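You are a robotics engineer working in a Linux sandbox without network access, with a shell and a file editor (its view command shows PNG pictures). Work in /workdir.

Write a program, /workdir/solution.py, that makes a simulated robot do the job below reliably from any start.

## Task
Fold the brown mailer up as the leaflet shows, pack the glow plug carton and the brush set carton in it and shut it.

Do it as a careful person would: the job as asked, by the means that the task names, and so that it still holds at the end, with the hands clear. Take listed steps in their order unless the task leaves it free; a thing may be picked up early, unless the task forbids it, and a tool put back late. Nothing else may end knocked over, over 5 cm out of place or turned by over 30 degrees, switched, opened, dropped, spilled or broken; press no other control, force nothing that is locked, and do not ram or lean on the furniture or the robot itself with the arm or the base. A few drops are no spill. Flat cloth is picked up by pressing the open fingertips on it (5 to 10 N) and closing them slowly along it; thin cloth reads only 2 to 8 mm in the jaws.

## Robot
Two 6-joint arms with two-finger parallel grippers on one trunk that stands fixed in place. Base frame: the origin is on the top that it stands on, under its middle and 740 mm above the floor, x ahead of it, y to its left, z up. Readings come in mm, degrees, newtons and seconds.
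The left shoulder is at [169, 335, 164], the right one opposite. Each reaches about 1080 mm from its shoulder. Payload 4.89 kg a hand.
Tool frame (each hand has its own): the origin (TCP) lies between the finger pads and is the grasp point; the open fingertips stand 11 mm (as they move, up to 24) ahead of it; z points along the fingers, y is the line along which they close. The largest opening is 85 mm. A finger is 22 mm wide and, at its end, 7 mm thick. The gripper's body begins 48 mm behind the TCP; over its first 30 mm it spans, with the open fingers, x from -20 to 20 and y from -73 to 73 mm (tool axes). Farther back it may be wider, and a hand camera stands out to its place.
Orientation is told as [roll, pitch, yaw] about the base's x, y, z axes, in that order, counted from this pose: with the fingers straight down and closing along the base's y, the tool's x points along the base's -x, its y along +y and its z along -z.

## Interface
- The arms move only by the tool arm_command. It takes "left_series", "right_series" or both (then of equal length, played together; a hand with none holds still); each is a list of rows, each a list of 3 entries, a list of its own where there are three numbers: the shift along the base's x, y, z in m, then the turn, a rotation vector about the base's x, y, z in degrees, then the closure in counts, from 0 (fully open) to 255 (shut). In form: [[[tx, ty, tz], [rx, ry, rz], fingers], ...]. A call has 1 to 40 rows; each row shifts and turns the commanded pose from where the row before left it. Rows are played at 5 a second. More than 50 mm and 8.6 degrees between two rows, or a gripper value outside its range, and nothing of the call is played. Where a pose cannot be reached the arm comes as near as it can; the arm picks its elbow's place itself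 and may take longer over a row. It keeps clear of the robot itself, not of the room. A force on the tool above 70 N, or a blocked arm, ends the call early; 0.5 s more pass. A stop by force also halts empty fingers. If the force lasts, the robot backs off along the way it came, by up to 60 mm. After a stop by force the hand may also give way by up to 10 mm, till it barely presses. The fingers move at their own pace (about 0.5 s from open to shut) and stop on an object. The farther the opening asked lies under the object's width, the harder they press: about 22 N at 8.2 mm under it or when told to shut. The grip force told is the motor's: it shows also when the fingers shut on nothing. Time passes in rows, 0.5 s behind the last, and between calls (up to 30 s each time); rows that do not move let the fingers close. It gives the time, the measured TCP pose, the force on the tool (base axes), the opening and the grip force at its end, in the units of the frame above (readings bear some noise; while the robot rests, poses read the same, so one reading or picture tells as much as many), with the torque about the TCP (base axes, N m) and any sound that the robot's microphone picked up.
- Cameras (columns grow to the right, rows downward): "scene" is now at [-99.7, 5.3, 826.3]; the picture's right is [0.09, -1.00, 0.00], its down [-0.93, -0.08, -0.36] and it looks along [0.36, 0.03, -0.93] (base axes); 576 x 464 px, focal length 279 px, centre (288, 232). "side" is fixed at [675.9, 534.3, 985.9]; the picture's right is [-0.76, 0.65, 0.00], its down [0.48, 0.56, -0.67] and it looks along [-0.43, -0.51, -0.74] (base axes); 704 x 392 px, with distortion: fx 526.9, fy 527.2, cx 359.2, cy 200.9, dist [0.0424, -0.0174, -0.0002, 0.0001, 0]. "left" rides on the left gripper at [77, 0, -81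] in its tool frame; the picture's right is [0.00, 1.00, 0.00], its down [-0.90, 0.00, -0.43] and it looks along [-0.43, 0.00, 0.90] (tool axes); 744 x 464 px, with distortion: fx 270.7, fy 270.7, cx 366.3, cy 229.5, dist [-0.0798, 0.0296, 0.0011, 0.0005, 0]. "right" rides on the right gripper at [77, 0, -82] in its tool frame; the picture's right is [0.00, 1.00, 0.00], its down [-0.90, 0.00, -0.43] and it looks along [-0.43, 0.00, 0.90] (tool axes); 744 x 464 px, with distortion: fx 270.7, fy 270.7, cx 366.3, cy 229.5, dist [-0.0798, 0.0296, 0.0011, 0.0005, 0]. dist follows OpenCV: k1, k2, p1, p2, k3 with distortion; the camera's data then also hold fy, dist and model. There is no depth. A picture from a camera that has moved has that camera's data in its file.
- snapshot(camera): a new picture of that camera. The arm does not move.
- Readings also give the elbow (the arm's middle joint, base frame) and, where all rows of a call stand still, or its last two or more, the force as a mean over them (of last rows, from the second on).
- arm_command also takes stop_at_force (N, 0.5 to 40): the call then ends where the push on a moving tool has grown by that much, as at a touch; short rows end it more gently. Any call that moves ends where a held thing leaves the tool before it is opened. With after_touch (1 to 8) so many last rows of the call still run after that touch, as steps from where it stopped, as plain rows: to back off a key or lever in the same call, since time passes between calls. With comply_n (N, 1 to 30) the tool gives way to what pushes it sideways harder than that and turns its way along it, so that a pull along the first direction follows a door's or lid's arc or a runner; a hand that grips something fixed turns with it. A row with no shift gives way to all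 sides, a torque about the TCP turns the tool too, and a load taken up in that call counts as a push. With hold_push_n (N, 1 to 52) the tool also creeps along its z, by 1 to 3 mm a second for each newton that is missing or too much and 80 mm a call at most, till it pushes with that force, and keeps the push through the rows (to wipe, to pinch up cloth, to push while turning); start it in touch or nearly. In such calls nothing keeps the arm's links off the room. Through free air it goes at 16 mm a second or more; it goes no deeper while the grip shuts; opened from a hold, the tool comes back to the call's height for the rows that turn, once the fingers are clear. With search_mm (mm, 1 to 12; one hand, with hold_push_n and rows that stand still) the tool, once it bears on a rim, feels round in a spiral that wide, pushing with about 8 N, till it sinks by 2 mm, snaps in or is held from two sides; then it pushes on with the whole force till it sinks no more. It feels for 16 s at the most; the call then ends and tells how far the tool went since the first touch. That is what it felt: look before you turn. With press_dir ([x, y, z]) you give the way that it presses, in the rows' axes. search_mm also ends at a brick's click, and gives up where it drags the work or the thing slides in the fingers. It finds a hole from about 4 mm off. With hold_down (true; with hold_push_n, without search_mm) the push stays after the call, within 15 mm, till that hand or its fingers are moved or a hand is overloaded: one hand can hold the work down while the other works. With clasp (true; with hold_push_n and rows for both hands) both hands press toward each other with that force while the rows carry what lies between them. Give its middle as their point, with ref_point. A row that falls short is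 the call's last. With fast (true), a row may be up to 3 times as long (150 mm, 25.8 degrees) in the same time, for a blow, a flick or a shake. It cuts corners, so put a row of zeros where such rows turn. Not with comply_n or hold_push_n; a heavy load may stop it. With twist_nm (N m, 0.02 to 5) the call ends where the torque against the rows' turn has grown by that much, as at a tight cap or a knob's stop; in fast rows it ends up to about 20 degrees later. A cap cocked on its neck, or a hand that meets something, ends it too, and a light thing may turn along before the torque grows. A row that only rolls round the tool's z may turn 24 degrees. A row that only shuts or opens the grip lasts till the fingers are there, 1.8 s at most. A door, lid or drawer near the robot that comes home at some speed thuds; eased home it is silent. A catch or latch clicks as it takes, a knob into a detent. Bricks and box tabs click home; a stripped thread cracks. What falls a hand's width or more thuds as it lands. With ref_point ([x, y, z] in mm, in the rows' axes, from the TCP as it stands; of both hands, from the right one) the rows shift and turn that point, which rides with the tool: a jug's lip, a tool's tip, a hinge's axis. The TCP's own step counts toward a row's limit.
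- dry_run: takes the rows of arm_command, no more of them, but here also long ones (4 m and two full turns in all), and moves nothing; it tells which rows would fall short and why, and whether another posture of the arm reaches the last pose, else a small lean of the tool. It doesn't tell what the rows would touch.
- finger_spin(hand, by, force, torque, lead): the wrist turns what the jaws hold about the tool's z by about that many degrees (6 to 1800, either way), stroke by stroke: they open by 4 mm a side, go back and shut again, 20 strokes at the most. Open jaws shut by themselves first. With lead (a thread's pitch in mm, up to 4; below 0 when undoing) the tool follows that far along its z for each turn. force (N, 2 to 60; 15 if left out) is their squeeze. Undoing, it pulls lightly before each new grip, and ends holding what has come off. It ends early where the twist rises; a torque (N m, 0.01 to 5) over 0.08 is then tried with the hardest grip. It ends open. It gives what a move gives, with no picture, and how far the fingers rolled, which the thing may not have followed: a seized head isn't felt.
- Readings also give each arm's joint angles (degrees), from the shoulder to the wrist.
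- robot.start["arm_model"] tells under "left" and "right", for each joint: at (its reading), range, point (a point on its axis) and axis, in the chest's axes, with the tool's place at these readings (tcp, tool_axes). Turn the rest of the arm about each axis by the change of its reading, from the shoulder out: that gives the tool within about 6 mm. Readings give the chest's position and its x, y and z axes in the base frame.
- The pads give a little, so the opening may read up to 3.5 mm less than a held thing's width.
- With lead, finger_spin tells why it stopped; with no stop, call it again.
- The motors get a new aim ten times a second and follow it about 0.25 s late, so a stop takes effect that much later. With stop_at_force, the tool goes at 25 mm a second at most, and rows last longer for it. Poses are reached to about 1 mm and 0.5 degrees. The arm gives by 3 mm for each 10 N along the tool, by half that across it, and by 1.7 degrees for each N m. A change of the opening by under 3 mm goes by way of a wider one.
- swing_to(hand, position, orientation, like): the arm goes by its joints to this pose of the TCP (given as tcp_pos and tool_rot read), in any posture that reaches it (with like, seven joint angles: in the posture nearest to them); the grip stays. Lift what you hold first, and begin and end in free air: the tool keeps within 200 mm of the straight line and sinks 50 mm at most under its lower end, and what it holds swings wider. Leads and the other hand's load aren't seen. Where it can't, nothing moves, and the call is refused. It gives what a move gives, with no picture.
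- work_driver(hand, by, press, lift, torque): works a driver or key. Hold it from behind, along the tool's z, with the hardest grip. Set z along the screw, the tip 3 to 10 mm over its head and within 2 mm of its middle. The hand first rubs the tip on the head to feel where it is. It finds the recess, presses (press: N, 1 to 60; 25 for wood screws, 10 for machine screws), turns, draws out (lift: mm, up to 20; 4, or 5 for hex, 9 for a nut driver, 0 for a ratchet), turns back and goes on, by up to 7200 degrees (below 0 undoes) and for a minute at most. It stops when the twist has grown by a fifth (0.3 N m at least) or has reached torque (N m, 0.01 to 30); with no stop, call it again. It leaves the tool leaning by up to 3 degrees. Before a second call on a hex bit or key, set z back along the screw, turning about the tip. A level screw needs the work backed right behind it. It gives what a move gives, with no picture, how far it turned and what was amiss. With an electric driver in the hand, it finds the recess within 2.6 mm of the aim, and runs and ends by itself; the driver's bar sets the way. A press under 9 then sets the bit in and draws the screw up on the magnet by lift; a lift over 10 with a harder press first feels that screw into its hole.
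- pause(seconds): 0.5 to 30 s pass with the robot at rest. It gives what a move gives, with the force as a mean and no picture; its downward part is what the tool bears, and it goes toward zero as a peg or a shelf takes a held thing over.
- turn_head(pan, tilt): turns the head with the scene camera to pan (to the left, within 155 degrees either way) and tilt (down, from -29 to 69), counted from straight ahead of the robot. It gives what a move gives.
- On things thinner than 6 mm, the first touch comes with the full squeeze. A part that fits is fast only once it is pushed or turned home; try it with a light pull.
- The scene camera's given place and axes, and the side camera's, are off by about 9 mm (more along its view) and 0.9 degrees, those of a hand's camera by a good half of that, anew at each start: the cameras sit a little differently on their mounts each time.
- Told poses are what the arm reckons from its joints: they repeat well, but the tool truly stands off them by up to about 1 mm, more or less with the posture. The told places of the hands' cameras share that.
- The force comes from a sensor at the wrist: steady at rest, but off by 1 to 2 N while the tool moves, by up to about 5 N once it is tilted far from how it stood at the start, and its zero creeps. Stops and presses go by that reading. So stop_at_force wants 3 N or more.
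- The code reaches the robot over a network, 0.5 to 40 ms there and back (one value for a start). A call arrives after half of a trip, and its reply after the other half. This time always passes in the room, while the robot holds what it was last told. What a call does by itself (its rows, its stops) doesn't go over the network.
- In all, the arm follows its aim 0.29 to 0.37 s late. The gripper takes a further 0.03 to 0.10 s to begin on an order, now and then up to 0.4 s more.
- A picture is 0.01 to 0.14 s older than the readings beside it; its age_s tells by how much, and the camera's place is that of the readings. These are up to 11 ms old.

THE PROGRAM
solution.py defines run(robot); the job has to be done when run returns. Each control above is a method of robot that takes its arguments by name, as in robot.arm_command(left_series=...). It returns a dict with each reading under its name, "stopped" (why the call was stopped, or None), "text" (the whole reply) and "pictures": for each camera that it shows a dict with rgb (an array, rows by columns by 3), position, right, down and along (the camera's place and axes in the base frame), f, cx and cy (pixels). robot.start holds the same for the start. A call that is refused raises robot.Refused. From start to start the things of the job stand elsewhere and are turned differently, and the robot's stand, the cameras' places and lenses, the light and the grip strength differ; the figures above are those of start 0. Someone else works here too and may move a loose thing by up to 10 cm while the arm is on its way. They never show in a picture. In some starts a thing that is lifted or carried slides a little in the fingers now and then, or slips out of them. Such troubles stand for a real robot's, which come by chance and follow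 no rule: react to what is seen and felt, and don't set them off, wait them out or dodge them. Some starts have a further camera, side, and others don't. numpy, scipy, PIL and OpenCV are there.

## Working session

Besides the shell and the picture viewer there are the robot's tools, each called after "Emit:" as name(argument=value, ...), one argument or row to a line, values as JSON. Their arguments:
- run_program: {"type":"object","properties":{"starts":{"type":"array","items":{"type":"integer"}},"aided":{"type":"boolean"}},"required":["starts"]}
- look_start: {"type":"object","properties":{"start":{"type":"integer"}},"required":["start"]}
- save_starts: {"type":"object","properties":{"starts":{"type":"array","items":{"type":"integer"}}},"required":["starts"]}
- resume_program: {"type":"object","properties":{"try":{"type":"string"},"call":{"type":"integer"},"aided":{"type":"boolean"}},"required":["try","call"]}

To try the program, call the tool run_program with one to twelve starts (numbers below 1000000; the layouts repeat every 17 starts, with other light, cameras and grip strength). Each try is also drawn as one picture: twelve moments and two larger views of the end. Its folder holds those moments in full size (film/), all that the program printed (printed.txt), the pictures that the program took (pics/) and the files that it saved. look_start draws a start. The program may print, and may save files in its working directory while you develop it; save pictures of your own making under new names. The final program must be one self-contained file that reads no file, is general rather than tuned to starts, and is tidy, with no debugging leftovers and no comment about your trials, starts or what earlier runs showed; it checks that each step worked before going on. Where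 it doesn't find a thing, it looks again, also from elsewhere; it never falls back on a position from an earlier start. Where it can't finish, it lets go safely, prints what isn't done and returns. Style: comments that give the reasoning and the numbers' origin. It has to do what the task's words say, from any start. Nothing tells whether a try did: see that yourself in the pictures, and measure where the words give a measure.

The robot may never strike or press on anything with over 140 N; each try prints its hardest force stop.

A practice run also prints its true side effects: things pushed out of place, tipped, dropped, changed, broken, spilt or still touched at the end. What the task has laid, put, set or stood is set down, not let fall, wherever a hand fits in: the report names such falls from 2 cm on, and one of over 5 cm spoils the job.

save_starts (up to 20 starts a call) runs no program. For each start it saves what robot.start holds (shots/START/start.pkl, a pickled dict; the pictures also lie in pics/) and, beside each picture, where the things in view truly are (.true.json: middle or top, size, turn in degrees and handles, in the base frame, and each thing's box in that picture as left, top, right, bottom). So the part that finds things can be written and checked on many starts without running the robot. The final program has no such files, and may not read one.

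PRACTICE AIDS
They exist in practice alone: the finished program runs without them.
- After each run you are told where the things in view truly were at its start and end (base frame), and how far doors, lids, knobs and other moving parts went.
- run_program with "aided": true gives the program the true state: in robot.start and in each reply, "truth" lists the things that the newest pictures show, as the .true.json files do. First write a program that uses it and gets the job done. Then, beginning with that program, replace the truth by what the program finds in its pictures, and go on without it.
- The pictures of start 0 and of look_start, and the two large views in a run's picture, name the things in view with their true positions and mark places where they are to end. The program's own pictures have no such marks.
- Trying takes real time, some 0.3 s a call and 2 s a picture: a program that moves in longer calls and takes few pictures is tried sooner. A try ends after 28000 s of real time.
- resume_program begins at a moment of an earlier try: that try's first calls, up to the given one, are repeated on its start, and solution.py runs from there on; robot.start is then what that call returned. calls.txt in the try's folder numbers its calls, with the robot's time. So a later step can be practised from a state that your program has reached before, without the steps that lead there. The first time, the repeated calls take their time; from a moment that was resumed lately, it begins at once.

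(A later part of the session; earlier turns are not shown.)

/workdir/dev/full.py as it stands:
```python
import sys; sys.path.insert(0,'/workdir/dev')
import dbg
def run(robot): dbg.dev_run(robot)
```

```bash
cd /workdir && cat src/e_plan.py
```

```text
# ---------------------------------------------------------------- planning where to work
# The arms' common reach is small, so the mailer is slid to a fit place for each step. A place is
# rated by its least margin in mm; a joint's degrees count as about what the tool moves for them.

Step = namedtuple('Step', 'needs folds sides', defaults=((1, -1),))
Way = namedtuple('Way', 'margin hand s option')
Grasp = namedtuple('Grasp', 'hand idle cam lean')
HOPELESS, ENOUGH, AMPLE = -15, 8, 25
GRID_STEP, GRID_CORNER, GRID_SHAPE = vec(18, 18, 10), vec(0, -252, -180), (22, 29, 36)
NODES = np.indices(GRID_SHAPE).reshape(3, -1).T
PLACES = GRID_CORNER + GRID_STEP * NODES
# A degree's turn moves the blank's rim by about 3 mm.
EFFORT = vec(1, 1, 3)


def mirrored(folds, s):
    return {(name[0], s * name[1]) if isinstance(name, tuple) else name: a for name, a in folds.items()}


def spread_out(points, count):
    """So many of the points, as far apart as may be."""
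    chosen = list(points[:1])
    while 0 < len(chosen) < count:
        chosen.append(points[norm(points[:, None] - np.array(chosen)).min(1).argmax()])
    return np.array(chosen).reshape(-1, 3)


def some(links, rows, columns=slice(None)):
    return links[0][rows, columns], links[1][rows, columns], links[2][columns]


def between(one, other, count):
    """Places on the straight way from one to the other, turning the short way round."""
    change = other - one
    return one + np.linspace(0, 1, count)[:, None] * vec(*change[:2], wrap(change[2]))


def effort(one, other):
    change = other - one
    change[..., 2] = wrap(change[..., 2])
    return norm(change * EFFORT)


def aloofness(spots):
    """How far outside the stretch of table on which the mailer is slid and turned."""
    return abs(spots[..., 1]) - 380


def shoved(f, spot, shift):
    """Where a push at a spot takes the flat blank: friction acts about its centre of area, at a mean 130 mm."""
    place = f.place
    for _ in range(10):
        at, centre = carried(place[None], [spot * vec(1, f.s, 0), (65, 0, 0)])[0]
        spin = np.degrees(np.cross(at - centre, shift / 10)[2] / (130 ** 2 + dot(at - centre, at - centre)))
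        place = at + shift / 10 + turn(spin * UP) @ (place * vec(1, 1, 0) - at) + (place[2] + spin) * UP
    return place


class Planner:
    def __init__(self, room):
        self.room, self.shapes, self.barred = room, {}, []

    def choices(self, step):
        """Hand, side and option for a step, without those that were lately tried in vain."""
        ways = [(hand, s, option) for option in OPTIONS[step.needs] for s in step.sides for hand in HANDS]
        return [way for way in ways if (step.needs, *way) not in self.barred] or ways

    def shape(self, folds):
        """The mailer's points, and a few of those that stand up: what lies flat passes under the robot."""
        key = str(sorted(folds.items(), key=str))
        if key not in self.shapes:
            points = card_points(folds)
            self.shapes[key] = points, spread_out(points[points[:, 2] > 12], 22)
        return self.shapes[key]

    def room_gap(self, links):
        """For the wrist and the hand: the upper links pass high over everything on the table."""
        first, last, radii = some(links, slice(None), slice(5, None))
        return (np.minimum(lookup(self.room.free, first), lookup(self.room.free, last)) - radii).min(1)

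    def arm_margin(self, hand, pose, places=HERE):
        """The joints' limits are 159 (elbow, where the arm meets itself) and 175 (roll)."""
        arm = posture(hand, pose, places)
        margin = np.min([5 * (156 - arm.elbow), 2 * (arm.elbow - 15), 3 * (170 - abs(arm.roll))], 0)
        live = margin > HOPELESS
        tips = carried(places[live], [withdrawn(pose, -tip_length(pose.w)).tcp])[:, 0]
        margin[live] = np.min([margin[live], self.room_gap(some(arm.links, live)), lookup(self.room.free, tips) - 12,
                               gap(some(arm.links, live, slice(4, None)), MAST, 8),
                               gap(some(arm.links, live, slice(7, None)), some(arm.links, live, slice(3)), 20)], 0)
        return margin, arm.links

    def margins(self, needs, folds, hand, s, option, places):
        f = Frame(0, 0, 0, s)
        hold, work = needs(f, mirrored(folds, s), *option)
        margin = lookup(self.room.inside, carried(places, corners('base'))).min(1) + 5
        if hold is None:
            other = posture(OTHER[hand], rest_pose(OTHER[hand]), 0 * places).links
        else:
            other = posture(OTHER[hand], hold, places).links
            margin = np.minimum(margin, lookup(self.room.inside, carried(places, [hold.tcp])[:, 0]) - 25)
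            live = margin > HOPELESS
            margin[live] = np.minimum(margin[live], self.free_margin(OTHER[hand], [hold, withdrawn(hold, 100)], None, places[live]))
        for pose, shape in work:
            live = np.flatnonzero(margin > HOPELESS)
            own, links = self.arm_margin(hand, pose, places[live])
            margin[live] = np.minimum(margin[live], own)
            links, live = some(links, own > HOPELESS), live[own > HOPELESS]
            if not len(live):
                break
            points, high = (carried(places[live], f.world(p)) for p in self.shape(shape))
            found = [margin[live], gap(links, some(other, live), GUARDS), lookup(self.room.free, points).min(1) + 5]
            found += [ball_gap(high, thing) for thing in (MAST, some(links, slice(None), slice(7)), some(other, live, slice(7)))]
            margin[live] = np.min(found, 0)
        return np.clip(margin, HOPELESS, AMPLE)

    def ways(self, step, f):
        """The ways to do a step with the mailer where it is, best first."""
        return sorted((Way(self.margins(step.needs, step.folds, *way, f.place[None])[0], *way) for way in self.choices(step)),
                      key=lambda way: -way.margin)

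    def best_margins(self, step, places):
        best = np.full(len(places), float(HOPELESS))
        for way in self.choices(step):
            lacking = best < AMPLE
            if lacking.any():
                best[lacking] = np.maximum(best[lacking], self.margins(step.needs, step.folds, *way, places[lacking]))
        return best

    def costs_from(self, place, margin):
        """The cost of sliding from the place to each node of the grid, dear where the margin is small."""
        toll = np.where(margin > HOPELESS / 2, 1 + (np.maximum(0, 12 - margin) / 3) ** 2, np.inf)
        near = np.argsort(effort(place, PLACES))[:8]
        links = [(np.full(8, len(PLACES)), near, (effort(place, PLACES[near]) + 1) * np.minimum(toll[near], 200))]
        for step in np.indices((3, 3, 3)).reshape(3, -1).T - 1:
            if step.any():
                to = np.ravel_multi_index((NODES + step).T, GRID_SHAPE, mode=('clip', 'clip', 'wrap'))
                at = np.flatnonzero(np.isfinite(toll[to]) & ((NODES[to] - NODES)[:, :2] == step[:2]).all(1))
                links.append((at, to[at], norm(step * GRID_STEP * EFFORT) * toll[to[at]]))
        at, to, cost = (np.concatenate(part) for part in zip(*links))
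        costs, before = dijkstra(sparse.csr_matrix((cost, (at, to)), (len(PLACES) + 1,) * 2),
                                 indices=len(PLACES), return_predecessors=True)
        return costs[:-1], before

    def slide(self, handle, step, then, f):
        """How to take hold of the mailer and through which places to slide it for a step; None if
        that gains nothing. Places near the middle, and those that suit the next step too, come first."""
        best, found = self.ways(step, f)[0].margin - 22, None
        rated = np.full(len(PLACES), np.nan)
        for grip in [way for way in self.ways(Step(handle, step.folds), f) if way.margin > -3][:5]:
            if best > AMPLE - 10:
                break
            costs, before = self.costs_from(f.place, self.margins(handle, step.folds, *grip[1:], PLACES))
            loss = costs / 100 + np.maximum(0, abs(PLACES[:, 1]) - 110) / 15 + max(0, ENOUGH - grip.margin)
            for batch in np.array_split(np.argsort(loss), 40):
                batch = batch[AMPLE - loss[batch] > best]
                if not len(batch):
                    break
                new = batch[np.isnan(rated[batch])]
                rated[new] = self.best_margins(step, PLACES[new])
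                rated[new[rated[new] < 3]] = -np.inf
                if then:
                    new = new[rated[new] - loss[new] > best]
                    rated[new] -= np.maximum(0, 15 - self.best_margins(then, PLACES[new])) / 3
                node = batch[np.argmax(rated[batch] - loss[batch])]
                if rated[node] - loss[node] > best:
                    best, path = rated[node] - loss[node], [node]
                    while before[path[0]] < len(PLACES):
                        path.insert(0, before[path[0]])
                    found = grip, [f.place, *PLACES[path]]
        return found and (found[0], self.straightened(handle, step.folds, *found))

    def straightened(self, handle, folds, grip, places):
        """Leave out the places that a straight slide passes just as safely."""
        margin = self.margins(handle, folds, *grip[1:], np.array(places))
        kept = [0]
        while kept[-1] < len(places) - 1:
            i = kept[-1]
            kept.append(next((k for k in range(len(places) - 1, i + 1, -1)
                              if self.margins(handle, folds, *grip[1:], between(places[i], places[k], 25)).min()
                              >= min(12, margin[i:k + 1].min()) - 1), i + 1))
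        return [places[i] for i in kept]

    def push(self, f, steps_wanted):
        """The shove of the flat blank after which one of these steps is best done: hand and poses."""
        pushes = []
        for s, nook, turned, length in itertools.product((1, -1), NOOKS, (-35, 0, 35), (25, 50, 80, 120)):
            g = f.side(s)
            after = shoved(g, vec(*nook[0], 0), length * g.axes @ heading(nook[1] + turned))
            ways = [(hand, push_way(g, nook, nook[1] + turned, length, cam)) for hand in HANDS for cam in (0, 180)]
            reach = [self.free_margin(hand, way[1::2])[0] for hand, way in ways]
            # On its way the blank must come no nearer to anything than it is.
            clear = lookup(self.room.free, carried(between(f.place, after, 6), self.shape({})[0])).min(1)
            if max(reach) > 3 and clear.min() >= min(clear[0] - 3, 10):
                pushes.append((after, length, ways[int(np.argmax(reach))]))
        if pushes:
            places, lengths, ways = zip(*pushes)
            # A shove ends some 10 mm and 5 degrees off what is foreseen, so its neighbours count too.
            misses = vec(10, 10, 5) * np.vstack([HERE, np.eye(3), -np.eye(3)])
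            around = (np.array(places)[:, None] + misses).reshape(-1, 3)
            score = np.max([self.best_margins(step, around) for step in steps_wanted], 0)
            return ways[int(np.argmax(score.reshape(len(places), -1).mean(1) - np.array(lengths) / 30))]

    def free_margin(self, hand, poses, other=None, places=HERE):
        """For these poses, carried to each of the places, with the other hand at the given pose or at rest."""
        other = posture(OTHER[hand], other or rest_pose(OTHER[hand])).links
        margin = np.full(len(places), float(AMPLE))
        for pose in poses:
            live = np.flatnonzero(margin > HOPELESS)
            own, links = self.arm_margin(hand, pose, places[live])
            margin[live] = np.minimum(margin[live], own)
            live = live[own > HOPELESS]
            margin[live] = np.minimum(margin[live], gap(some(links, own > HOPELESS), other, GUARDS))
        return margin

    def grasps(self, carton, places, leans=(0, 15, -15, 30, -30)):
        """For a carton at each of the places, the ways to pick it up and what each is worth."""
        ways, worth = [], []
        for hand, cam, lean in itertools.product(HANDS, (0, 180), leans):
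            grasp = carton_grasp(Frame(0, 0, 0), carton, cam, lean)
            for i, idle in enumerate(idle_poses(OTHER[hand])):
                margin = self.free_margin(hand, [grasp, raised(grasp, 45)], idle, places)
                ways.append(Grasp(hand, idle, cam, lean))
                worth.append(np.where(margin > 0, 10 + np.minimum(margin, 15) - abs(lean) / 6 - i, margin))
        return ways, np.array(worth)

    def parking(self, carton, grasp):
        """A free spot outside the folding's stretch, on the hand's own side if may be; or None."""
        room = self.room
        free = room.mat & (room.inside > 55) & (room.flat > 90)
        spots = PLAN[::4, ::4][free[::4, ::4]]
        spots = spots[(spots[:, 0] > 100) & (aloofness(spots) > 0) & (norm(abs(spots) - vec(60, 420, 0)) > 200)]
        spots = np.vstack([spots + turned * UP for turned in range(0, 360, 20)])
        held = carton_grasp(Frame(0, 0, 0), carton, grasp.cam, grasp.lean)
        upright = carton_grasp(Frame(0, 0, 0), carton, grasp.cam, 0)
        margin = self.free_margin(grasp.hand, [held, raised(held, 45), upright], None, spots)
        roll = abs(posture(grasp.hand, held, spots).roll)
        score = 4 * margin - roll / 5 - norm(spots[:, :2] - vec(300, SIGN[grasp.hand] * 480)) / 6
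        return spots[np.argmax(np.where(margin > 5, score, -np.inf))] if (margin > 5).any() else None

    def nudges(self, carton, place):
        """The shoves that bring a carton from beside an arm's foot to where it can be picked up, best first."""
        f = Frame(*place)
        shoves = list(itertools.product((0, 90, 180, 270), (40, 70, 100)))
        after = np.array([place + length * heading(f.angle + way) for way, length in shoves])
        outward = f.local(f.origin + heading(atand(place[1] - 420 * np.sign(place[1]), place[0] - 60)))[:2]
        found = []
        for (way, length), there, worth in zip(shoves, after, self.grasps(carton, after)[1].max(0)):
            passed = carried(between(place, there, 5), carton_corners(carton))
            clear = lookup(self.room.flat, passed).min(1)
            if clear.min() < min(clear[0] - 3, 10) or lookup(self.room.inside, there) < 45:
                continue
            for hand, cam, lean in itertools.product(HANDS, (90, -90, 0, 180), (0, 20, 35)):
                poses = carton_shove(f, carton, way, length, way + cam, lean * outward)
                for i, idle in enumerate(idle_poses(OTHER[hand])):
                    margin = self.free_margin(hand, poses[:3], idle)[0]
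                    if margin > -8:
                        found.append((worth + min(margin, 10) - length / 20 - i / 2 - 2 * (cam % 180 == 0), hand, idle, poses))
        return [nudge[1:] for nudge in sorted(found, key=lambda nudge: -nudge[0])]

    def clearance(self, hand, pose, other, card, laden):
        """From what the robot does not check itself: the room and the card's points. A carton in the
        hand, taken as three balls in a row, must also keep off the robot."""
        links = posture(hand, pose).links
        found = [self.room_gap(links)[0], ball_gap(card[None], links)[0]]
        if laden:
            balls = pose.tcp + vec((-40, 0, 15), (0, 0, 15), (40, 0, 15)) @ tool_axes(pose.cam, pose.lean).T
            things = MAST, posture(OTHER[hand], other).links, some(links, slice(None), slice(1))
            found.append(min(lookup(self.room.free, balls).min(), norm(balls[:, None] - card).min(initial=np.inf),
                             *(ball_gap(balls[None], thing)[0] for thing in things)) - 26)
        return min(found)

    def routes(self, hand, start, goal, other, card, heights, laden):
        """Up, across and down: first the ways with room all round, high ones before low ones. Then those that
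        pass close to the robot, which checks that itself, and last those close to anything else."""
        def over(pose, height):
            least, top = min(5, self.free_margin(hand, [pose], other)[0] - 3), 0
            for rise in steps(0, max(0, height - pose.tcp[2]), 40)[1:]:
                if self.free_margin(hand, [raised(pose, rise)], other)[0] < least:
                    break
                top = rise
            return raised(pose, top)

        def clearance(poses):
            return min(self.clearance(hand, pose, other, card, laden) for pose in poses)
        vias = None, (330, 0), (400, SIGN[hand] * 280), (220, 0), (480, 0)
        least, tight = min(0, clearance([start, goal])) - (0 if laden else 8), []
        for via, height in [*itertools.product(vias, heights), *itertools.product(vias, (200, 130))]:
            way = [over(start, height), over(goal, height)]
            if via:
                way.insert(1, blend(*(unwound(hand, pose) for pose in way), 0.5)._replace(tcp=vec(*via, height)))
            poses = sampled(hand, way, 30, 15)
            clear, own = clearance(poses), self.free_margin(hand, poses[:-1], other)[0]
            if min(clear, own) >= 5:
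                yield [*way, goal]
            elif clear >= least:
                tight.append((4 * min(clear, 5) + np.clip(own, HOPELESS, 5), [*way, goal]))
        yield from (way for _, way in sorted(tight, key=lambda route: -route[0]))
```

```bash
cd /workdir && sed -n 1,310p src/f_job.py
```

```text
# ---------------------------------------------------------------- the job

RAISED, SQUARE = 13, 83
# From the hands' rest, a half-hidden carton is placed up to this many mm wrong.
FAR_DOUBT = 40
# The TCP's heights for crossing over the work; the open lid's tuck reaches up to 210.
HEIGHTS = 275, 350, 440


class Job:
    def __init__(self, robot):
        self.robot, self.hands = robot, Hands(robot)
        self.frame = self.planner = self.trying = self.holder = None
        self.folds, self.errors = dict.fromkeys(FOLDS, 0), np.zeros(18)
        self.cartons, self.packed, self.locked, self.winged = {}, [], set(), set()

    # ------------------------------------------------------------ looking

    def view(self, camera):
        picture = self.robot.snapshot(camera=camera)['pictures'][camera]
        links = [posture(hand, self.hands.pose(hand)).links for hand in HANDS] + [MAST]
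        links = [np.concatenate([part[i][0] if i < 2 else part[i] for part in links]) for i in range(3)]
        return View(camera, picture, links, self.errors.reshape(3, 6)[CAMERAS.index(camera)])

    def views_from_above(self):
        views = []
        for hand in HANDS:
            self.travel(hand, second_view(hand, self.frame.world((60, 0, 0))), (310, 380))
            views.append(self.view(hand))
            self.retire(hand)
        return views

    def spot_cartons(self, views, doubt=0):
        """Note the places of the cartons that these pictures show, unless they are within doubt of the known ones."""
        for carton in CARTONS:
            place = None if carton in self.packed else carton_in(views, carton, self.planner.room.inside > -15)
            if place is not None and (carton not in self.cartons or norm((place - self.cartons[carton])[:2]) >= doubt):
                self.cartons[carton] = place

    def seek(self, carton):
        """If a carton's place is not known, look with all cameras, swinging the arms aside in turn till it shows."""
        if carton in self.cartons:
            return self.cartons[carton]
        for i in range(4):
            for hand in sorted(HANDS, key=lambda hand: self.hands.pose(hand).tcp[2]):
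                self.retire(hand, idle_poses(hand)[i])
            self.spot_cartons([self.view(camera) for camera in CAMERAS], FAR_DOUBT)
            if carton in self.cartons:
                break
        self.retire_both()
        if carton not in self.cartons:
            self.spot_cartons(self.views_from_above(), FAR_DOUBT)
        if carton not in self.cartons:
            raise Trouble(f'the {carton.name} was not found')
        return self.cartons[carton]

    def look(self):
        """Bring both hands to rest and find the mailer's place and folds anew."""
        self.retire_both()
        views = [self.view(camera) for camera in CAMERAS]
        found = mailer_in(views, self.frame.place, self.folds, self.errors)
        if not found:
            views += self.views_from_above()
            found = mailer_in(views, self.frame.place, self.folds, self.errors)
        self.robot.keep(views, self.folds, self.frame, found, mailer_in.stats)  # dev
        if not found:
            raise Trouble('the mailer cannot be made out')
        # A flat panel's outline hardly changes with a few degrees, so an untouched crease counts as flat.
        self.frame = Frame(*found[0])
        self.folds = {name: a if self.folds[name] or abs(a) > RAISED else 0 for name, a in found[1].items()}
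        self.spot_cartons(views, FAR_DOUBT)
        self.arrange()

    def confirm(self, hand):
        """Just before this hand comes down on the mailer: make sure that it still lies where it did."""
        found = mailer_in([self.view('scene'), self.view(OTHER[hand])], self.frame.place, self.folds, self.errors)
        if found and effort(self.frame.place, found[0]) > 9:
            raise Trouble('the mailer has been moved')

    def footprint(self, carton):
        return filled(Frame(*self.cartons[carton]).world(carton_corners(carton)))

    def blank(self):
        """The part of the plan that the mailer covers."""
        return np.any([filled(self.frame.world(corners(name) @ rotation.T + shift))
                       for name, (rotation, shift) in placed(self.folds).items()], 0)

    def arrange(self, handled=None):
        """Tell the planner what is in the way: of the mailer, or else of the carton that is handled."""
        self.planner.room.arrange([self.footprint(carton) for carton in self.cartons if carton != handled],
                                  handled and self.blank())

    def survey(self):
        """Find the table, the things on it and the cameras' errors."""
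        hands = self.hands
        self.robot.turn_head(pan=0, tilt=69)
        views = [self.view('scene')]
        for hand in HANDS:
            here = hands.pose(hand)
            hands.move(hand, here._replace(tcp=vec(*here.tcp[:2], 380)))
        for hand in sorted(HANDS, key=lambda hand: -SIGN[hand] * hands.pose(hand).tcp[1]):
            hands.move(hand, raised(rest_pose(hand), 50), rest_pose(hand))
        views += [self.view(camera) for camera in CAMERAS]
        room = Room(views)
        self.frame, self.planner = Frame(*blank_in(views, room.inside > 0)), Planner(room)
        self.spot_cartons(views)
        room.furnish(views, np.any([self.blank(), *map(self.footprint, self.cartons)], 0))
        views += self.views_from_above()
        place, self.errors = calibrated(views, self.frame.place)
        self.frame = Frame(*place)
        self.robot.keep(views, self.folds, self.frame, (place, self.folds), calibrated.n)  # dev
        self.spot_cartons(views)
        for carton in CARTONS:
            self.seek(carton)
        room.furnish(views[:4], np.any([self.blank(), *map(self.footprint, self.cartons)], 0))

    # ------------------------------------------------------------ getting about

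    def route(self, hand, pose, heights=HEIGHTS, laden=False):
        """Take the best route that the robot's own check passes; whether the hand got there."""
        hands = self.hands
        hands.settle(hand)
        points = self.frame.world(card_points(self.folds, 18))
        routes = self.planner.routes(hand, hands.pose(hand), pose, hands.pose(OTHER[hand]), points[points[:, 2] > 12], heights, laden)
        way = next((way for way in routes if hands.can(hand, *way)), None)
        if way:
            hands.move(hand, *way)
        return norm(hands.pose(hand).tcp - pose.tcp) < 6

    def travel(self, hand, pose, heights=HEIGHTS, laden=False):
        """If the other arm bars all routes and holds nothing, it is swung aside."""
        other = OTHER[hand]
        for aside in [None] + idle_poses(other)[2:] * (other != self.holder):
            if (aside is None or self.route(other, aside)) and self.route(hand, pose, heights, laden):
                return
        raise Trouble(f'the {hand} arm finds no way to where it should go')

    def retire(self, hand, pose=None):
        pose = pose or rest_pose(hand)
        if norm(self.hands.pose(hand).tcp - pose.tcp) > 10:
            self.travel(hand, pose)

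    def retire_both(self):
        """The hand that is nearer the other's side goes first."""
        for hand in 2 * sorted(HANDS, key=lambda hand: SIGN[hand] * self.hands.pose(hand).tcp[1]):
            with contextlib.suppress(Trouble):
                self.retire(hand)

    @contextlib.contextmanager
    def holding(self, hand, pose, force, draw=0 * UP):
        """Press the work down, drawing it sideways with the force `draw` only: the table's friction
        is a third of the load. The arm gives 1 mm for 3 N, so it goes on pressing while the other works."""
        hands = self.hands
        self.travel(hand, withdrawn(pose, 100))
        self.confirm(hand)
        free = hands.weigh(hand, withdrawn(pose, 15))
        hands.move(hand, *[raised(pose, z) for z in steps(4, -2, 1.5)])
        for share in (0.5, 0.8, 1, 1):
            surplus = hands.force(hand) - free - share * (force * UP - draw)
            hands.weigh(hand, hands.aim[hand]._replace(tcp=hands.aim[hand].tcp + np.clip(surplus / (4, 4, 3.2), -4, 4)), step=1.5)
        if (hands.force(hand) - free)[2] < force / 2:
            raise Trouble('the holding hand met nothing')
        self.holder = hand
        yield
        self.retire(OTHER[hand])
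        self.holder = None
        hands.move(hand, withdrawn(hands.pose(hand), 100))

    def clear_hands(self):
        """After a mishap: put down what is still held, open the fingers and draw them back from the work."""
        hands, self.holder = self.hands, None
        for hand in sorted(HANDS, key=lambda hand: abs(hands.force(hand)[2])):
            hands.settle(hand)
            if any(self.holds(hand, carton) for carton in CARTONS):
                hands.feel(hand, raised(hands.aim[hand], 25 - hands.aim[hand].tcp[2]), 8)
            pose = hands.pose(hand)
            if pose.tcp[2] < 240:
                pose = pose._replace(w=np.clip(hands.width(hand) + 12, 30, 85) if hands.width(hand) > 1 else 0)
                by = next((by for by in (90, 60, 30) if hands.can(hand, withdrawn(pose, by + 20))), 15)
                with contextlib.suppress(Trouble):
                    hands.move(hand, pose, withdrawn(pose, by), step=20)
        self.retire_both()

    def prepare(self, step, then=None):
        """Slide the mailer to a fit place for the step, if need be. Returns the way to do it."""
        for enough in (ENOUGH, 4, 1, -3):
            step = step._replace(folds=dict(self.folds))
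            way = self.planner.ways(step, self.frame)[0]
            if way.margin >= enough:
                break
            panel, handle = ('front', front_handle_needs) if self.folds['front'] > RAISED else ('tuck', tuck_handle_needs)
            slide = slope(panel, self.folds) > RAISED and self.planner.slide(handle, step, then, self.frame)
            if not slide:
                break
            self.trying = (handle, *slide[0][1:])
            self.slide(panel, *slide)
            self.look()
        print(step.needs.__name__, way, self.frame.place)  # dev
        self.trying = (step.needs, *way[1:])
        if way.margin < -3:
            raise Trouble('no place was found where the arms can do the next step')
        return way.hand, self.frame.side(way.s), way.option

    def pinch(self, hand, way):
        """Close on a panel. Returns by how much the fingers were held off, which later poses must add."""
        hands = self.hands
        self.travel(hand, way[0])
        if not self.holder:
            self.confirm(hand)
        hands.move(hand, *way[1:], way[-1], step=20)
        self.check_pinch(hand)
        return hands.pose(hand).tcp - way[-1].tcp

    def check_pinch(self, hand):
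        if not 1.5 < self.hands.width(hand) < 9:
            raise Trouble('the fingers did not close on the card')

    def release(self, hand):
        free = self.hands.aim[hand]._replace(w=30)
        self.hands.move(hand, free, free, withdrawn(free, 70), step=25)

    def slide(self, panel, grip, places):
        hands, hand = self.hands, grip.hand
        print('slide', grip, np.array(places).round().tolist())  # dev

        def way(place):
            return catch_way(Frame(*place, grip.s), panel, self.folds, *grip.option)
        lift = max(0, self.pinch(hand, way(places[0]))[2])
        path = [place for a, b in zip(places, places[1:]) for place in between(a, b, int(effort(a, b) / 22) + 2)[1:]]
        hands.move(hand, *[raised(way(place)[-1], lift + 1) for place in (places[0], *path)], step=30)
        hands.move(hand, raised(way(places[-1])[-1], lift))
        self.release(hand)
        self.frame = Frame(*places[-1])

    # ------------------------------------------------------------ the cartons

    def reach(self, hand, idle, poses):
        """Bring the hand to the first of these low poses, if it can go through them all."""
        try:
            self.retire(OTHER[hand], idle)
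            self.travel(hand, poses[0], (150, 90, 275, 350))
        except Trouble:
            return False
        return self.hands.can(hand, *poses[1:])

    def holds(self, hand, carton):
        return self.hands.opening[hand] == 0 and abs(self.hands.width(hand) - carton.size[1] + 1) < 5

    def grasp(self, carton, grasp):
        """From just above the carton: look whether it is still there, go down and close on it."""
        hands, hand, before = self.hands, grasp.hand, self.cartons.pop(carton)
        place = carton_in([self.view(hand)], carton, norm(PLAN - before * (1, 1, 0)) < 70)
        print('hover', before, place)  # dev
        if place is None:
            return False
        place[2] = before[2] + wrap(2 * (place[2] - before[2])) / 2
        self.cartons[carton] = place
        if effort(before, place) > 40:
            return False
        pose = carton_grasp(Frame(*place), carton, grasp.cam, grasp.lean)
        hands.move(hand, raised(pose, 30))
        if not hands.feel(hand, pose, 8):
            hands.grip(hand, 0)
            if self.holds(hand, carton):
                return True
        hands.move(hand, hands.aim[hand]._replace(w=pose.w), raised(pose, 45))
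        return False

    def pick(self, carton, suits):
        """Close on the carton with a grasp that suits, first shoving it to where that can be done."""
        for _ in range(6):
            place = self.seek(carton)
            self.arrange(carton)
            grasps, worth = self.planner.grasps(carton, place[None])
            fit = (grasps[i] for i in np.argsort(-worth[:, 0]) if worth[i, 0] > 0 and suits(grasps[i]))
            for grasp in itertools.islice(fit, 3):
                pose = carton_grasp(Frame(*place), carton, grasp.cam, grasp.lean)
                print('grasp', carton.name, place, grasp.hand, grasp.idle.tcp, grasp[2:], worth.max())  # dev
                if self.reach(grasp.hand, grasp.idle, [raised(pose, 45), pose]):
                    if self.grasp(carton, grasp):
                        return grasp
                    break
            else:
                hand, _, poses = next((nudge for nudge in self.planner.nudges(carton, place)[:5] if self.reach(*nudge)), (None,) * 3)
                if not hand:
                    break
                print('nudge', carton.name, place, hand, poses[2].tcp - poses[1].tcp)  # dev
                del self.cartons[carton]
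                self.hands.move(hand, *poses[1:], step=15)
        raise Trouble(f'the {carton.name} could not be picked up')

    @contextlib.contextmanager
    def carrying(self, carton, grasp):
        """Lift the carton; if anything then goes wrong while it is in the hand, put it back."""
        origin = self.cartons.pop(carton)
        try:
            self.hands.move(grasp.hand, raised(self.hands.aim[grasp.hand], 30))
            self.check_load(grasp.hand, carton)
            yield
        except Trouble:
            if self.holds(grasp.hand, carton):
                self.set_down(carton, grasp, origin)
            raise

    def check_load(self, hand, carton):
        if not self.holds(hand, carton):
            raise Trouble(f'the {carton.name} slipped out of the fingers')

    def set_down(self, carton, grasp, spot):
        """It may have slid in the fingers, so the last part goes by touch."""
```

```bash
cd /workdir && sed -n 311,600p src/f_job.py; cat dev/dbg.py; cp dev/full.py solution.py
```

```text
        hands, hand = self.hands, grasp.hand
        down = carton_grasp(Frame(*spot), carton, grasp.cam, grasp.lean, shut=True)
        self.travel(hand, raised(down, 30), (0, 130, 275), laden=True)
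        self.check_load(hand, carton)
        hands.feel(hand, raised(down, 0.5), 8)
        hands.grip(hand, carton.size[1] + 24)
        hands.move(hand, raised(hands.pose(hand), 45))
        self.cartons[carton] = spot

    def handy(self, carton, suits=lambda grasp: True):
        """Whether upright fingers can pick the carton up, with a grasp that suits."""
        place = self.seek(carton)
        self.arrange(carton)
        grasps, worth = self.planner.grasps(carton, place[None], (0,))
        return any(value >= 10 and suits(grasp) for grasp, value in zip(grasps, worth[:, 0]))

    def park(self, carton):
        """Put a carton out of the mailer's way, where it is easily picked up again."""
        grasp = self.pick(carton, lambda grasp: self.planner.parking(carton, grasp) is not None)
        with self.carrying(carton, grasp):
            self.set_down(carton, grasp, self.planner.parking(carton, grasp))

    def next_parking(self):
        """Park a carton that needs it; False if neither does."""
        for carton in CARTONS:
            if aloofness(self.seek(carton)) < 0 or not self.handy(carton):
                self.park(carton)
                return True
        self.arrange()
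        return False

    # ------------------------------------------------------------ the walls

    def lift_edge(self, panel, needs, then=None, top=80):
        """Press a fingertip's side against the card's edge and take it up by friction."""
        hands, length = self.hands, EDGE[panel]
        hand, f, (y, cam) = self.prepare(Step(needs, None), then)
        first = max(0, slope(panel, self.folds) - 2)

        def at(u, a=first):
            return edge_pose(f, panel, y, cam, u, a)
        outward = at(1).tcp - at(0).tcp
        with self.holding(OTHER[hand], edge_hold(f, panel, y), 35, 5.5 * outward * vec(1, 1, 0)):
            self.travel(hand, raised(at(length + 8), 100))
            free = hands.weigh(hand, raised(at(length + 8), 12))
            hands.move(hand, raised(at(length + 8), 3), step=5)
            if (hands.weigh(hand, at(length + 8), step=1.5) - free)[2] > 4:
                raise Trouble(f'the fingers came down on the {panel} instead of beside it')
            u = length - 1.5
            for _ in range(7):
                push = (hands.weigh(hand, at(u), step=5) - free) @ outward
                if push > 10:
                    break
                u -= min((12.5 - push) / 2.8, 3)
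            else:
                raise Trouble(f'the edge of the {panel} was not felt')
            u += (push - 13) / 2.8
            hands.move(hand, *[at(u - 1.5 * a / top, 0.96 * a) for a in (3, 7, 12, 18, *steps(25, top, 7.5)) if a > first])
            hands.wait(2)
            hands.move(hand, at(length + 8, top - 12), at(length + 20, 48), raised(at(length + 20, 48), 40), step=20)
            self.folds[panel] = 38

    def sweep(self, hand, there, back):
        self.travel(hand, there[0])
        self.hands.move(hand, there[1])
        self.hands.move(hand, *there[2:], step=25)
        self.hands.wait(DWELL)
        self.robot.snapshot(camera='scene')  # dev
        self.hands.move(hand, *back, step=30)

    def square_front(self, then):
        hand, f, (holding_cam, cam) = self.prepare(Step(front_needs, None), then)
        with self.holding(OTHER[hand], corner_hold(f, holding_cam), 32):
            self.sweep(hand, *front_sweep(f, cam))
            self.folds.update({'front': STANDING['front'], ('front ear', 1): -32, ('front ear', -1): -32})

    def square_back(self):
        """The tuck is the handle by which lid and back wall are drawn up, till a finger can get behind them."""
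        hands = self.hands
        hand, f, (y, cam) = self.prepare(Step(back_needs, None), Step(side_needs, STANDING))
        with self.holding(OTHER[hand], flap_hold(f, y), 32):
            if self.folds['back'] < 48:
                way = catch_way(f, 'tuck', self.folds, 0, cam)
                r = 24 + 1.5 - self.pinch(hand, way) @ tool_axes(way[-1].cam, way[-1].lean)[:, 2]
                first = self.folds['back'] + 0.6 * self.folds['lid']
                hands.move(hand, *[carry_pose(f, a, cam, r) for a in steps(first, 115, 7.5)])
                hands.wait(3)
                hands.move(hand, *[carry_pose(f, a, cam, r) for a in steps(107, 64, 9)])
                self.release(hand)
                self.folds.update(back=57, lid=0, tuck=STANDING['tuck'])
            self.sweep(hand, *back_sweep(f, cam))
            self.folds.update({'back': STANDING['back'], ('back ear', 1): -34, ('back ear', -1): -34})

    def first_edge(self):
        """The flat blank has no handle yet: it is shoved until one of its two ends can be lifted."""
        edges = [Step(needs, dict(self.folds)) for needs in (front_edge_needs, tuck_edge_needs)]
        for _ in range(5):
            front, tuck = (self.planner.ways(step, self.frame)[0].margin for step in edges)
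            push = max(tuck, front) < ENOUGH and self.planner.push(self.frame, edges)
            if not push:
                break
            hand, way = push
            print('push', hand, self.frame.local(way[2].tcp), way[3].tcp - way[2].tcp)  # dev
            self.travel(hand, way[0])
            self.confirm(hand)
            self.hands.move(hand, *way[1:], raised(way[-1], 40), step=12)
            self.look()
        self.lift_edge(*(('tuck', tuck_edge_needs) if tuck >= min(front, ENOUGH) else ('front', front_edge_needs)))

    def next_wall(self):
        """Do what the front and back walls still lack; False if they stand."""
        front, tuck = slope('front', self.folds), slope('tuck', self.folds)
        if self.folds['back'] >= SQUARE:
            return False
        if max(front, tuck) <= RAISED:
            self.first_edge()
        elif front <= RAISED:
            self.lift_edge('front', front_edge_needs, Step(front_needs, {**self.folds, 'front': 38}))
        elif front < SQUARE and self.folds['back'] < 30:
            self.square_front(Step(tuck_edge_needs if tuck <= RAISED else back_needs, {**self.folds, 'front': 88}))
        elif tuck <= RAISED:
            self.lift_edge('tuck', tuck_edge_needs, Step(back_needs, {**self.folds, 'tuck': 38}))
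        else:
            self.square_back()
        return True

    def persist(self, advance, tries):
        """Go on with a stage until it has nothing left to do, looking after every move."""
        for _ in range(tries):
            self.trying = None
            try:
                if not advance():
                    return
                self.planner.barred = []
            except Trouble as trouble:
                print('Trying again:', trouble)
                self.planner.barred.append(self.trying)
                self.clear_hands()
            self.look()
        raise Trouble('too many attempts failed')

    # ------------------------------------------------------------ the sides

    def next_side(self):
        """Fold a side's ears, wall and wing while the other hand clamps the front wall; False if both are done."""
        hands = self.hands
        sides = tuple(s for s in (1, -1) if s not in self.winged)
        if not sides:
            return False
        hand, f, _ = self.prepare(Step(side_needs, None, sides))
        holder, way = OTHER[hand], clamp_way(f)
        self.travel(holder, way[0])
        self.confirm(holder)
        hands.move(holder, *way[1:], step=25)
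        hands.grip(holder, 0)
        self.check_pinch(holder)
        self.holder = holder
        hands.move(holder, clamp_pose(f, 8), clamp_pose(f, -2), step=4)
        if f.s not in self.locked:
            for ear in EARS:
                if self.folds[ear, f.s] < SQUARE:
                    self.sweep(hand, *ear_sweep(f, ear, self.folds[ear, f.s]))
                self.folds[ear, f.s] = 90
            self.roll(hand, f)
        self.sweep(hand, *wing_sweep(f))
        self.folds['wing', f.s] = 88
        self.winged.add(f.s)
        self.retire(hand)
        self.holder = None
        hands.move(holder, clamp_pose(f, 8), *way[::-1], step=25)
        return True

    def roll(self, hand, f):
        """Roll the side wall over the ears till its two tabs click into the base."""
        hands, holder = self.hands, OTHER[hand]
        enter, rise, tip, home = roll_way(f)
        hands.move(holder, clamp_pose(f, 8), clamp_pose(f, 8, 0, 8), step=4, swing=2)
        self.robot.snapshot(camera='scene')  # dev
        self.travel(hand, enter[0])
        hands.move(hand, *enter[1:], step=20)
        hands.move(holder, clamp_pose(f, 8), clamp_pose(f, -4), step=4, swing=2)
        hands.move(hand, *rise, step=20)
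        hands.move(hand, *tip, step=10)
        self.folds.update({(name, f.s): a for name, a in zip(FLAP, (80, 65, 40))})
        self.robot.snapshot(camera='scene')  # dev
        hands.heard = ''
        hands.move(hand, *home[:3], step=10, swing=5)
        hands.move(hand, *home[3:], step=1.5)
        self.robot.snapshot(camera='scene')  # dev
        for z, step in ((12, 4), (6, 2), (1, 2)):
            hands.move(hand, lock_pose(f, z, 0), step=step)
        print('clicks', hands.heard.count('click'))  # dev
        hands.move(hand, lock_pose(f, 16, 0), lock_pose(f, 16, 30), lock_pose(f, 45, 30, 15), lock_pose(f, 100, 30, 6))
        if hands.heard.count('click') < 2:
            raise Trouble('the side wall did not click home')
        self.folds.update({(name, f.s): 90 for name in FLAP})
        self.locked.add(f.s)

    # ------------------------------------------------------------ packing and shutting

    def open_lid(self):
        """Bend the lid back and the tuck forward, out of the packing hand's way; False if they stand so."""
        hands = self.hands
        if self.folds['lid'] < -12 and self.folds['tuck'] > 40:
            return False
        hand, f, (y,) = self.prepare(Step(open_needs, None), Step(shut_needs, {**self.folds, **OPEN}))
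        with self.holding(OTHER[hand], rim_hold(f), 22):
            self.pinch(hand, catch_way(f, 'tuck', self.folds, y))
            there, back = opening_way(f, self.folds, y)
            hands.move(hand, *there, step=15)
            hands.wait(DWELL)
            hands.move(hand, *back, step=15)
            self.release(hand)
            self.folds.update(OPEN)
        return True

    def next_packing(self):
        """Lay a carton in the box, the larger one first; False if both are in."""
        hands, f = self.hands, self.frame
        carton = next((carton for carton in CARTONS if carton not in self.packed), None)
        if not carton:
            return False
        if (abs(f.local(self.seek(carton))[:2]) < (45, 75)).all():
            self.packed.append(carton)
            del self.cartons[carton]
            return True

        def best_pose(grasp):
            poses = [pack_pose(f, carton, cam) for cam in (90, -90)]
            margins = [self.planner.free_margin(grasp.hand, [pose, raised(pose, 95)], grasp.idle)[0] for pose in poses]
            return poses[np.argmax(margins)] if max(margins) > 0 else None
        if not self.handy(carton, best_pose):
            self.park(carton)
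            return True
        grasp = self.pick(carton, lambda grasp: grasp.lean == 0 and best_pose(grasp))
        hand, pose = grasp.hand, best_pose(grasp)
        over, loose = raised(pose, 90), carton.size[1] + 7
        with self.carrying(carton, grasp):
            self.travel(hand, over._replace(tcp=over.tcp - 45 * f.axes[:, 0]), (over.tcp[2], 275), laden=True)
            self.check_load(hand, carton)
            self.confirm(hand)
            hands.move(hand, over, raised(pose, 45), step=20)
            # Down till the carton lies on something or the knuckles meet the walls, 12 mm short of the floor.
            hands.feel(hand, raised(pose, CARD), 5)
            self.check_load(hand, carton)
        hands.grip(hand, loose)
        hands.move(hand, over._replace(w=loose), step=20)
        if not in_box(self.view(hand), f, carton):
            raise Trouble(f'the {carton.name} is not seen in the box')
        print('in box', in_box.share)  # dev
        self.packed.append(carton)
        return True

    def shut_lid(self):
        """Guide the tuck in behind the front wall and press the lid home; False if it stays shut."""
        hands = self.hands
        if self.folds['lid'] + self.folds['back'] >= 173:
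            return False
        hand, f, _ = self.prepare(Step(shut_needs, None))
        guiding, pressing = shutting_way(f, self.folds)
        with self.holding(OTHER[hand], rim_hold(f), 22):
            self.travel(hand, guiding[0])
            hands.move(hand, *guiding[1:], step=10)
            if hands.width(hand) > guiding[-1].w + 12:
                self.folds.update(lid=30, tuck=65)
                raise Trouble('the tuck got stuck between the fingers')
            hands.move(hand, *pressing, step=10)
            hands.wait(DWELL)
            hands.move(hand, raised(pressing[-1], 45), step=8)
            self.folds.update(back=90, lid=90, tuck=90)
        return True


def run(robot):
    job = Job(robot)
    stages = [('clearing the cartons out of the way', job.next_parking, 7),
              ('raising the front and back walls', job.next_wall, 12),
              ('folding the sides', job.next_side, 7),
              ('opening the lid', job.open_lid, 4),
              ('packing the cartons', job.next_packing, 8),
              ('shutting the lid', job.shut_lid, 5)]
    try:
        job.survey()
        while stages:
            job.persist(*stages[0][1:])
            stages.pop(0)
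        print('The mailer is folded, packed and shut.')
    except (Trouble, robot.Refused) as trouble:
        job.clear_hands()
        print(f'Stopped because {trouble}. Not done: {", ".join(stage[0] for stage in stages)}.')
"""development harness: loads src/*.py into one namespace and adds logging / truth"""
import glob,re,time
for _f in sorted(glob.glob('/workdir/src/*.py')): exec(compile(open(_f).read(),_f,'exec'))
np.set_printoptions(precision=1,suppress=True,linewidth=200)
TN={'front wall':'front','back wall':'back','lid':'lid','tuck flap':'tuck'}
for _n,_s in (('left',1),('right',-1)):
    for _a,_b in (('front ear','front ear'),('back ear','back ear'),('lid wing','wing'),('outer wall','outer'),('wall top','top'),('inner wall','inner')): TN[_n+' '+_a]=(_b,_s)
def short(n): return n if isinstance(n,str) else ''.join(w[0] for w in n[0].split())+'+-'[n[1]<0]
def extra(text): return ' | '.join(l for l in text.split('\n') if not l.startswith(('time','left_','right_','chest','head pan','left joint','right joint','truth','stops so')))[:170]
class Spy:
    def __init__(s,robot):
        s.robot=robot; s.start=robot.start; s.Refused=robot.Refused; s.n=0; s.log=open('log.txt','w'); s.truth={}; s.f=Frame(0,0,0); s.folds={}; s.take(robot.start); s.show=False; s.hands=None
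    def take(s,r):
        s.new={}
        for t in r.get('truth',[]) or []:
            n=t['name'].replace('brown mailer ',''); s.truth[n]=t
            if n in TN: s.folds[TN[n]]=s.new[TN[n]]=t['now']
            if n=='brown mailer': s.f=Frame(*t['centre'][:2],t['yaw']+90); s.new['pose']=t
    def say(s,line,show=False):
        print(line,file=s.log,flush=True)
        if show or s.show: __import__('builtins').print(line[:200])
    def arm_command(s,**kw):
        r=s.robot.arm_command(**kw); s.n+=1; ex=extra(r['text']).replace('; the commanded pose is now the measured one','')
        for h in HANDS:
            if h+'_series' in kw:
                H=Hands.__new__(Hands); H.reading=r; H.opening={h:0}; F=s.f.side(1)
                s.say(f"#{s.n} {r['time']:.0f}s {h[0]}{len(kw[h+'_series'])} tip{F.local(H.fingertips(h))} F{H.force(h)@F.axes} w{H.width(h)} oF{H.force(OTHER[h])@F.axes} el{r[h+'_joint angles'][3]:.0f} j7 {r[h+'_joint angles'][6]:.0f} {ex}",bool(ex) and 'left the tool' not in ex and 'as much as was asked' not in ex)
        return r
    def snapshot(s,camera):
        r=s.robot.snapshot(camera=camera); s.n+=1; s.take(r); t=s.new.pop('pose',None)
        s.say(f"#{s.n} {camera} "+' '.join(f'{short(k)}={v:.0f}' for k,v in s.new.items() if abs(v)>1.5)+(f" at{t['centre']} {t['yaw']+90:.0f} tilt{t['tilt']}" if t else ''),s.loud)
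        return r
    loud=False; busy=False
    def keep(s,views,folds,frame,found,stats):
        import pickle
        cart={k:(*t['centre'],t['yaw']) for k,t in s.truth.items() if 'carton' in k and 'goal' not in k}
        pickle.dump(dict(views=[(v.name,v.picture,v.links) for v in views],errors=[v.error for v in views],folds=dict(s.folds),place=s.f.place,belief=(dict(folds),frame.place),cartons=cart,found=found),open(f'look{s.n:03d}.pkl','wb'))
        if not found: return s.say(f'#{s.n} LOST {stats}',True)
        p,fo=found
        if not s.truth: s.f=Frame(*p)
        s.say(f"#{s.n} look "+' '.join(f"{short(k)}={v:.0f}"+(f"/{s.folds[k]:.0f}" if abs(s.folds.get(k,v)-v)>3 else '') for k,v in fo.items() if abs(v)>6 or abs(s.folds.get(k,0))>6)+f' at{p.round()} err{s.f.local(p*(1,1,0))[:2]} {wrap(p[2]-s.f.angle):.1f}',s.chatty)
    chatty=False
    def __getattr__(s,name):
        def call(**kw):
            r=getattr(s.robot,name)(**kw); s.n+=1; s.say(f"#{s.n} {name} "+(r["text"][-150:] if "would fall" in r["text"] else "ok") if name=="dry_run" else f"#{s.n} {name} {kw}"); return r
        return call

def quiet(robot):
    import builtins
    globals()['print']=lambda *a,**k: builtins.print(*a,**k) if 'file' in k or robot.busy else robot.say(' '.join(map(str,a)),str(a[0]).startswith(('Trying again','TROUBLE','Stopped','The mailer')))

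def rows_of(last,path):
    rows=[]
    for pose in path:
        change = tool_axes(pose.cam, pose.lean) @ tool_axes(last.cam, last.lean).T
        rows.append([((pose.tcp - last.tcp) / 1000).tolist(), Rotation.from_matrix(change).as_rotvec(degrees=True).tolist(), int(round(255 * (1 - pose.w / 85.2)))])
        last=pose
    return rows

def save(j,robot,name,show=True):
    import pickle,copy
    d={k:v for k,v in j.__dict__.items() if k not in ('robot','hands')}|{'aim':j.hands.aim,'opening':j.hands.opening}
    d['planner']=copy.copy(j.planner); room=d['planner'].room=copy.copy(j.planner.room); room.free=room.arranged=room.flat=None; d['planner'].shapes={}
    import gzip
    pickle.dump(d,gzip.open(f'state_{name}.pkl','wb',1)); robot.say(f'#{robot.n} saved {name}',show)
def restore(j,path):
    import pickle,gzip
    try: d=pickle.load(gzip.open(path,'rb'))
    except OSError: d=pickle.load(open(path,'rb'))
    j.hands.aim=d.pop('aim'); j.hands.opening=d.pop('opening'); j.__dict__.update(d); j.planner.room.arranged=None; j.arrange()

def dev_run(robot,state=None,first=0,n0=0):
    """the program's own run(), logged; with state: from that saved state and stage on"""
    robot=Spy(robot); quiet(robot); robot.n=n0; t0=time.time()
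    look,persist,survey=Job.look,Job.persist,Job.survey
    def look2(j): look(j); save(j,robot,robot.n,False)
    count=[0]
    def persist2(j,advance,tries):
        count[0]+=1
        if count[0]>first: persist(j,advance,tries); robot.say(f'#{robot.n} {advance.__name__} done {time.time()-t0:.0f}s',advance.__name__ in ('next_wall','next_side','shut_lid'))
    def survey2(j):
        if state: restore(j,state)
        else: survey(j); save(j,robot,robot.n,False)
    Job.look,Job.persist,Job.survey=look2,persist2,survey2
    run(robot)
```

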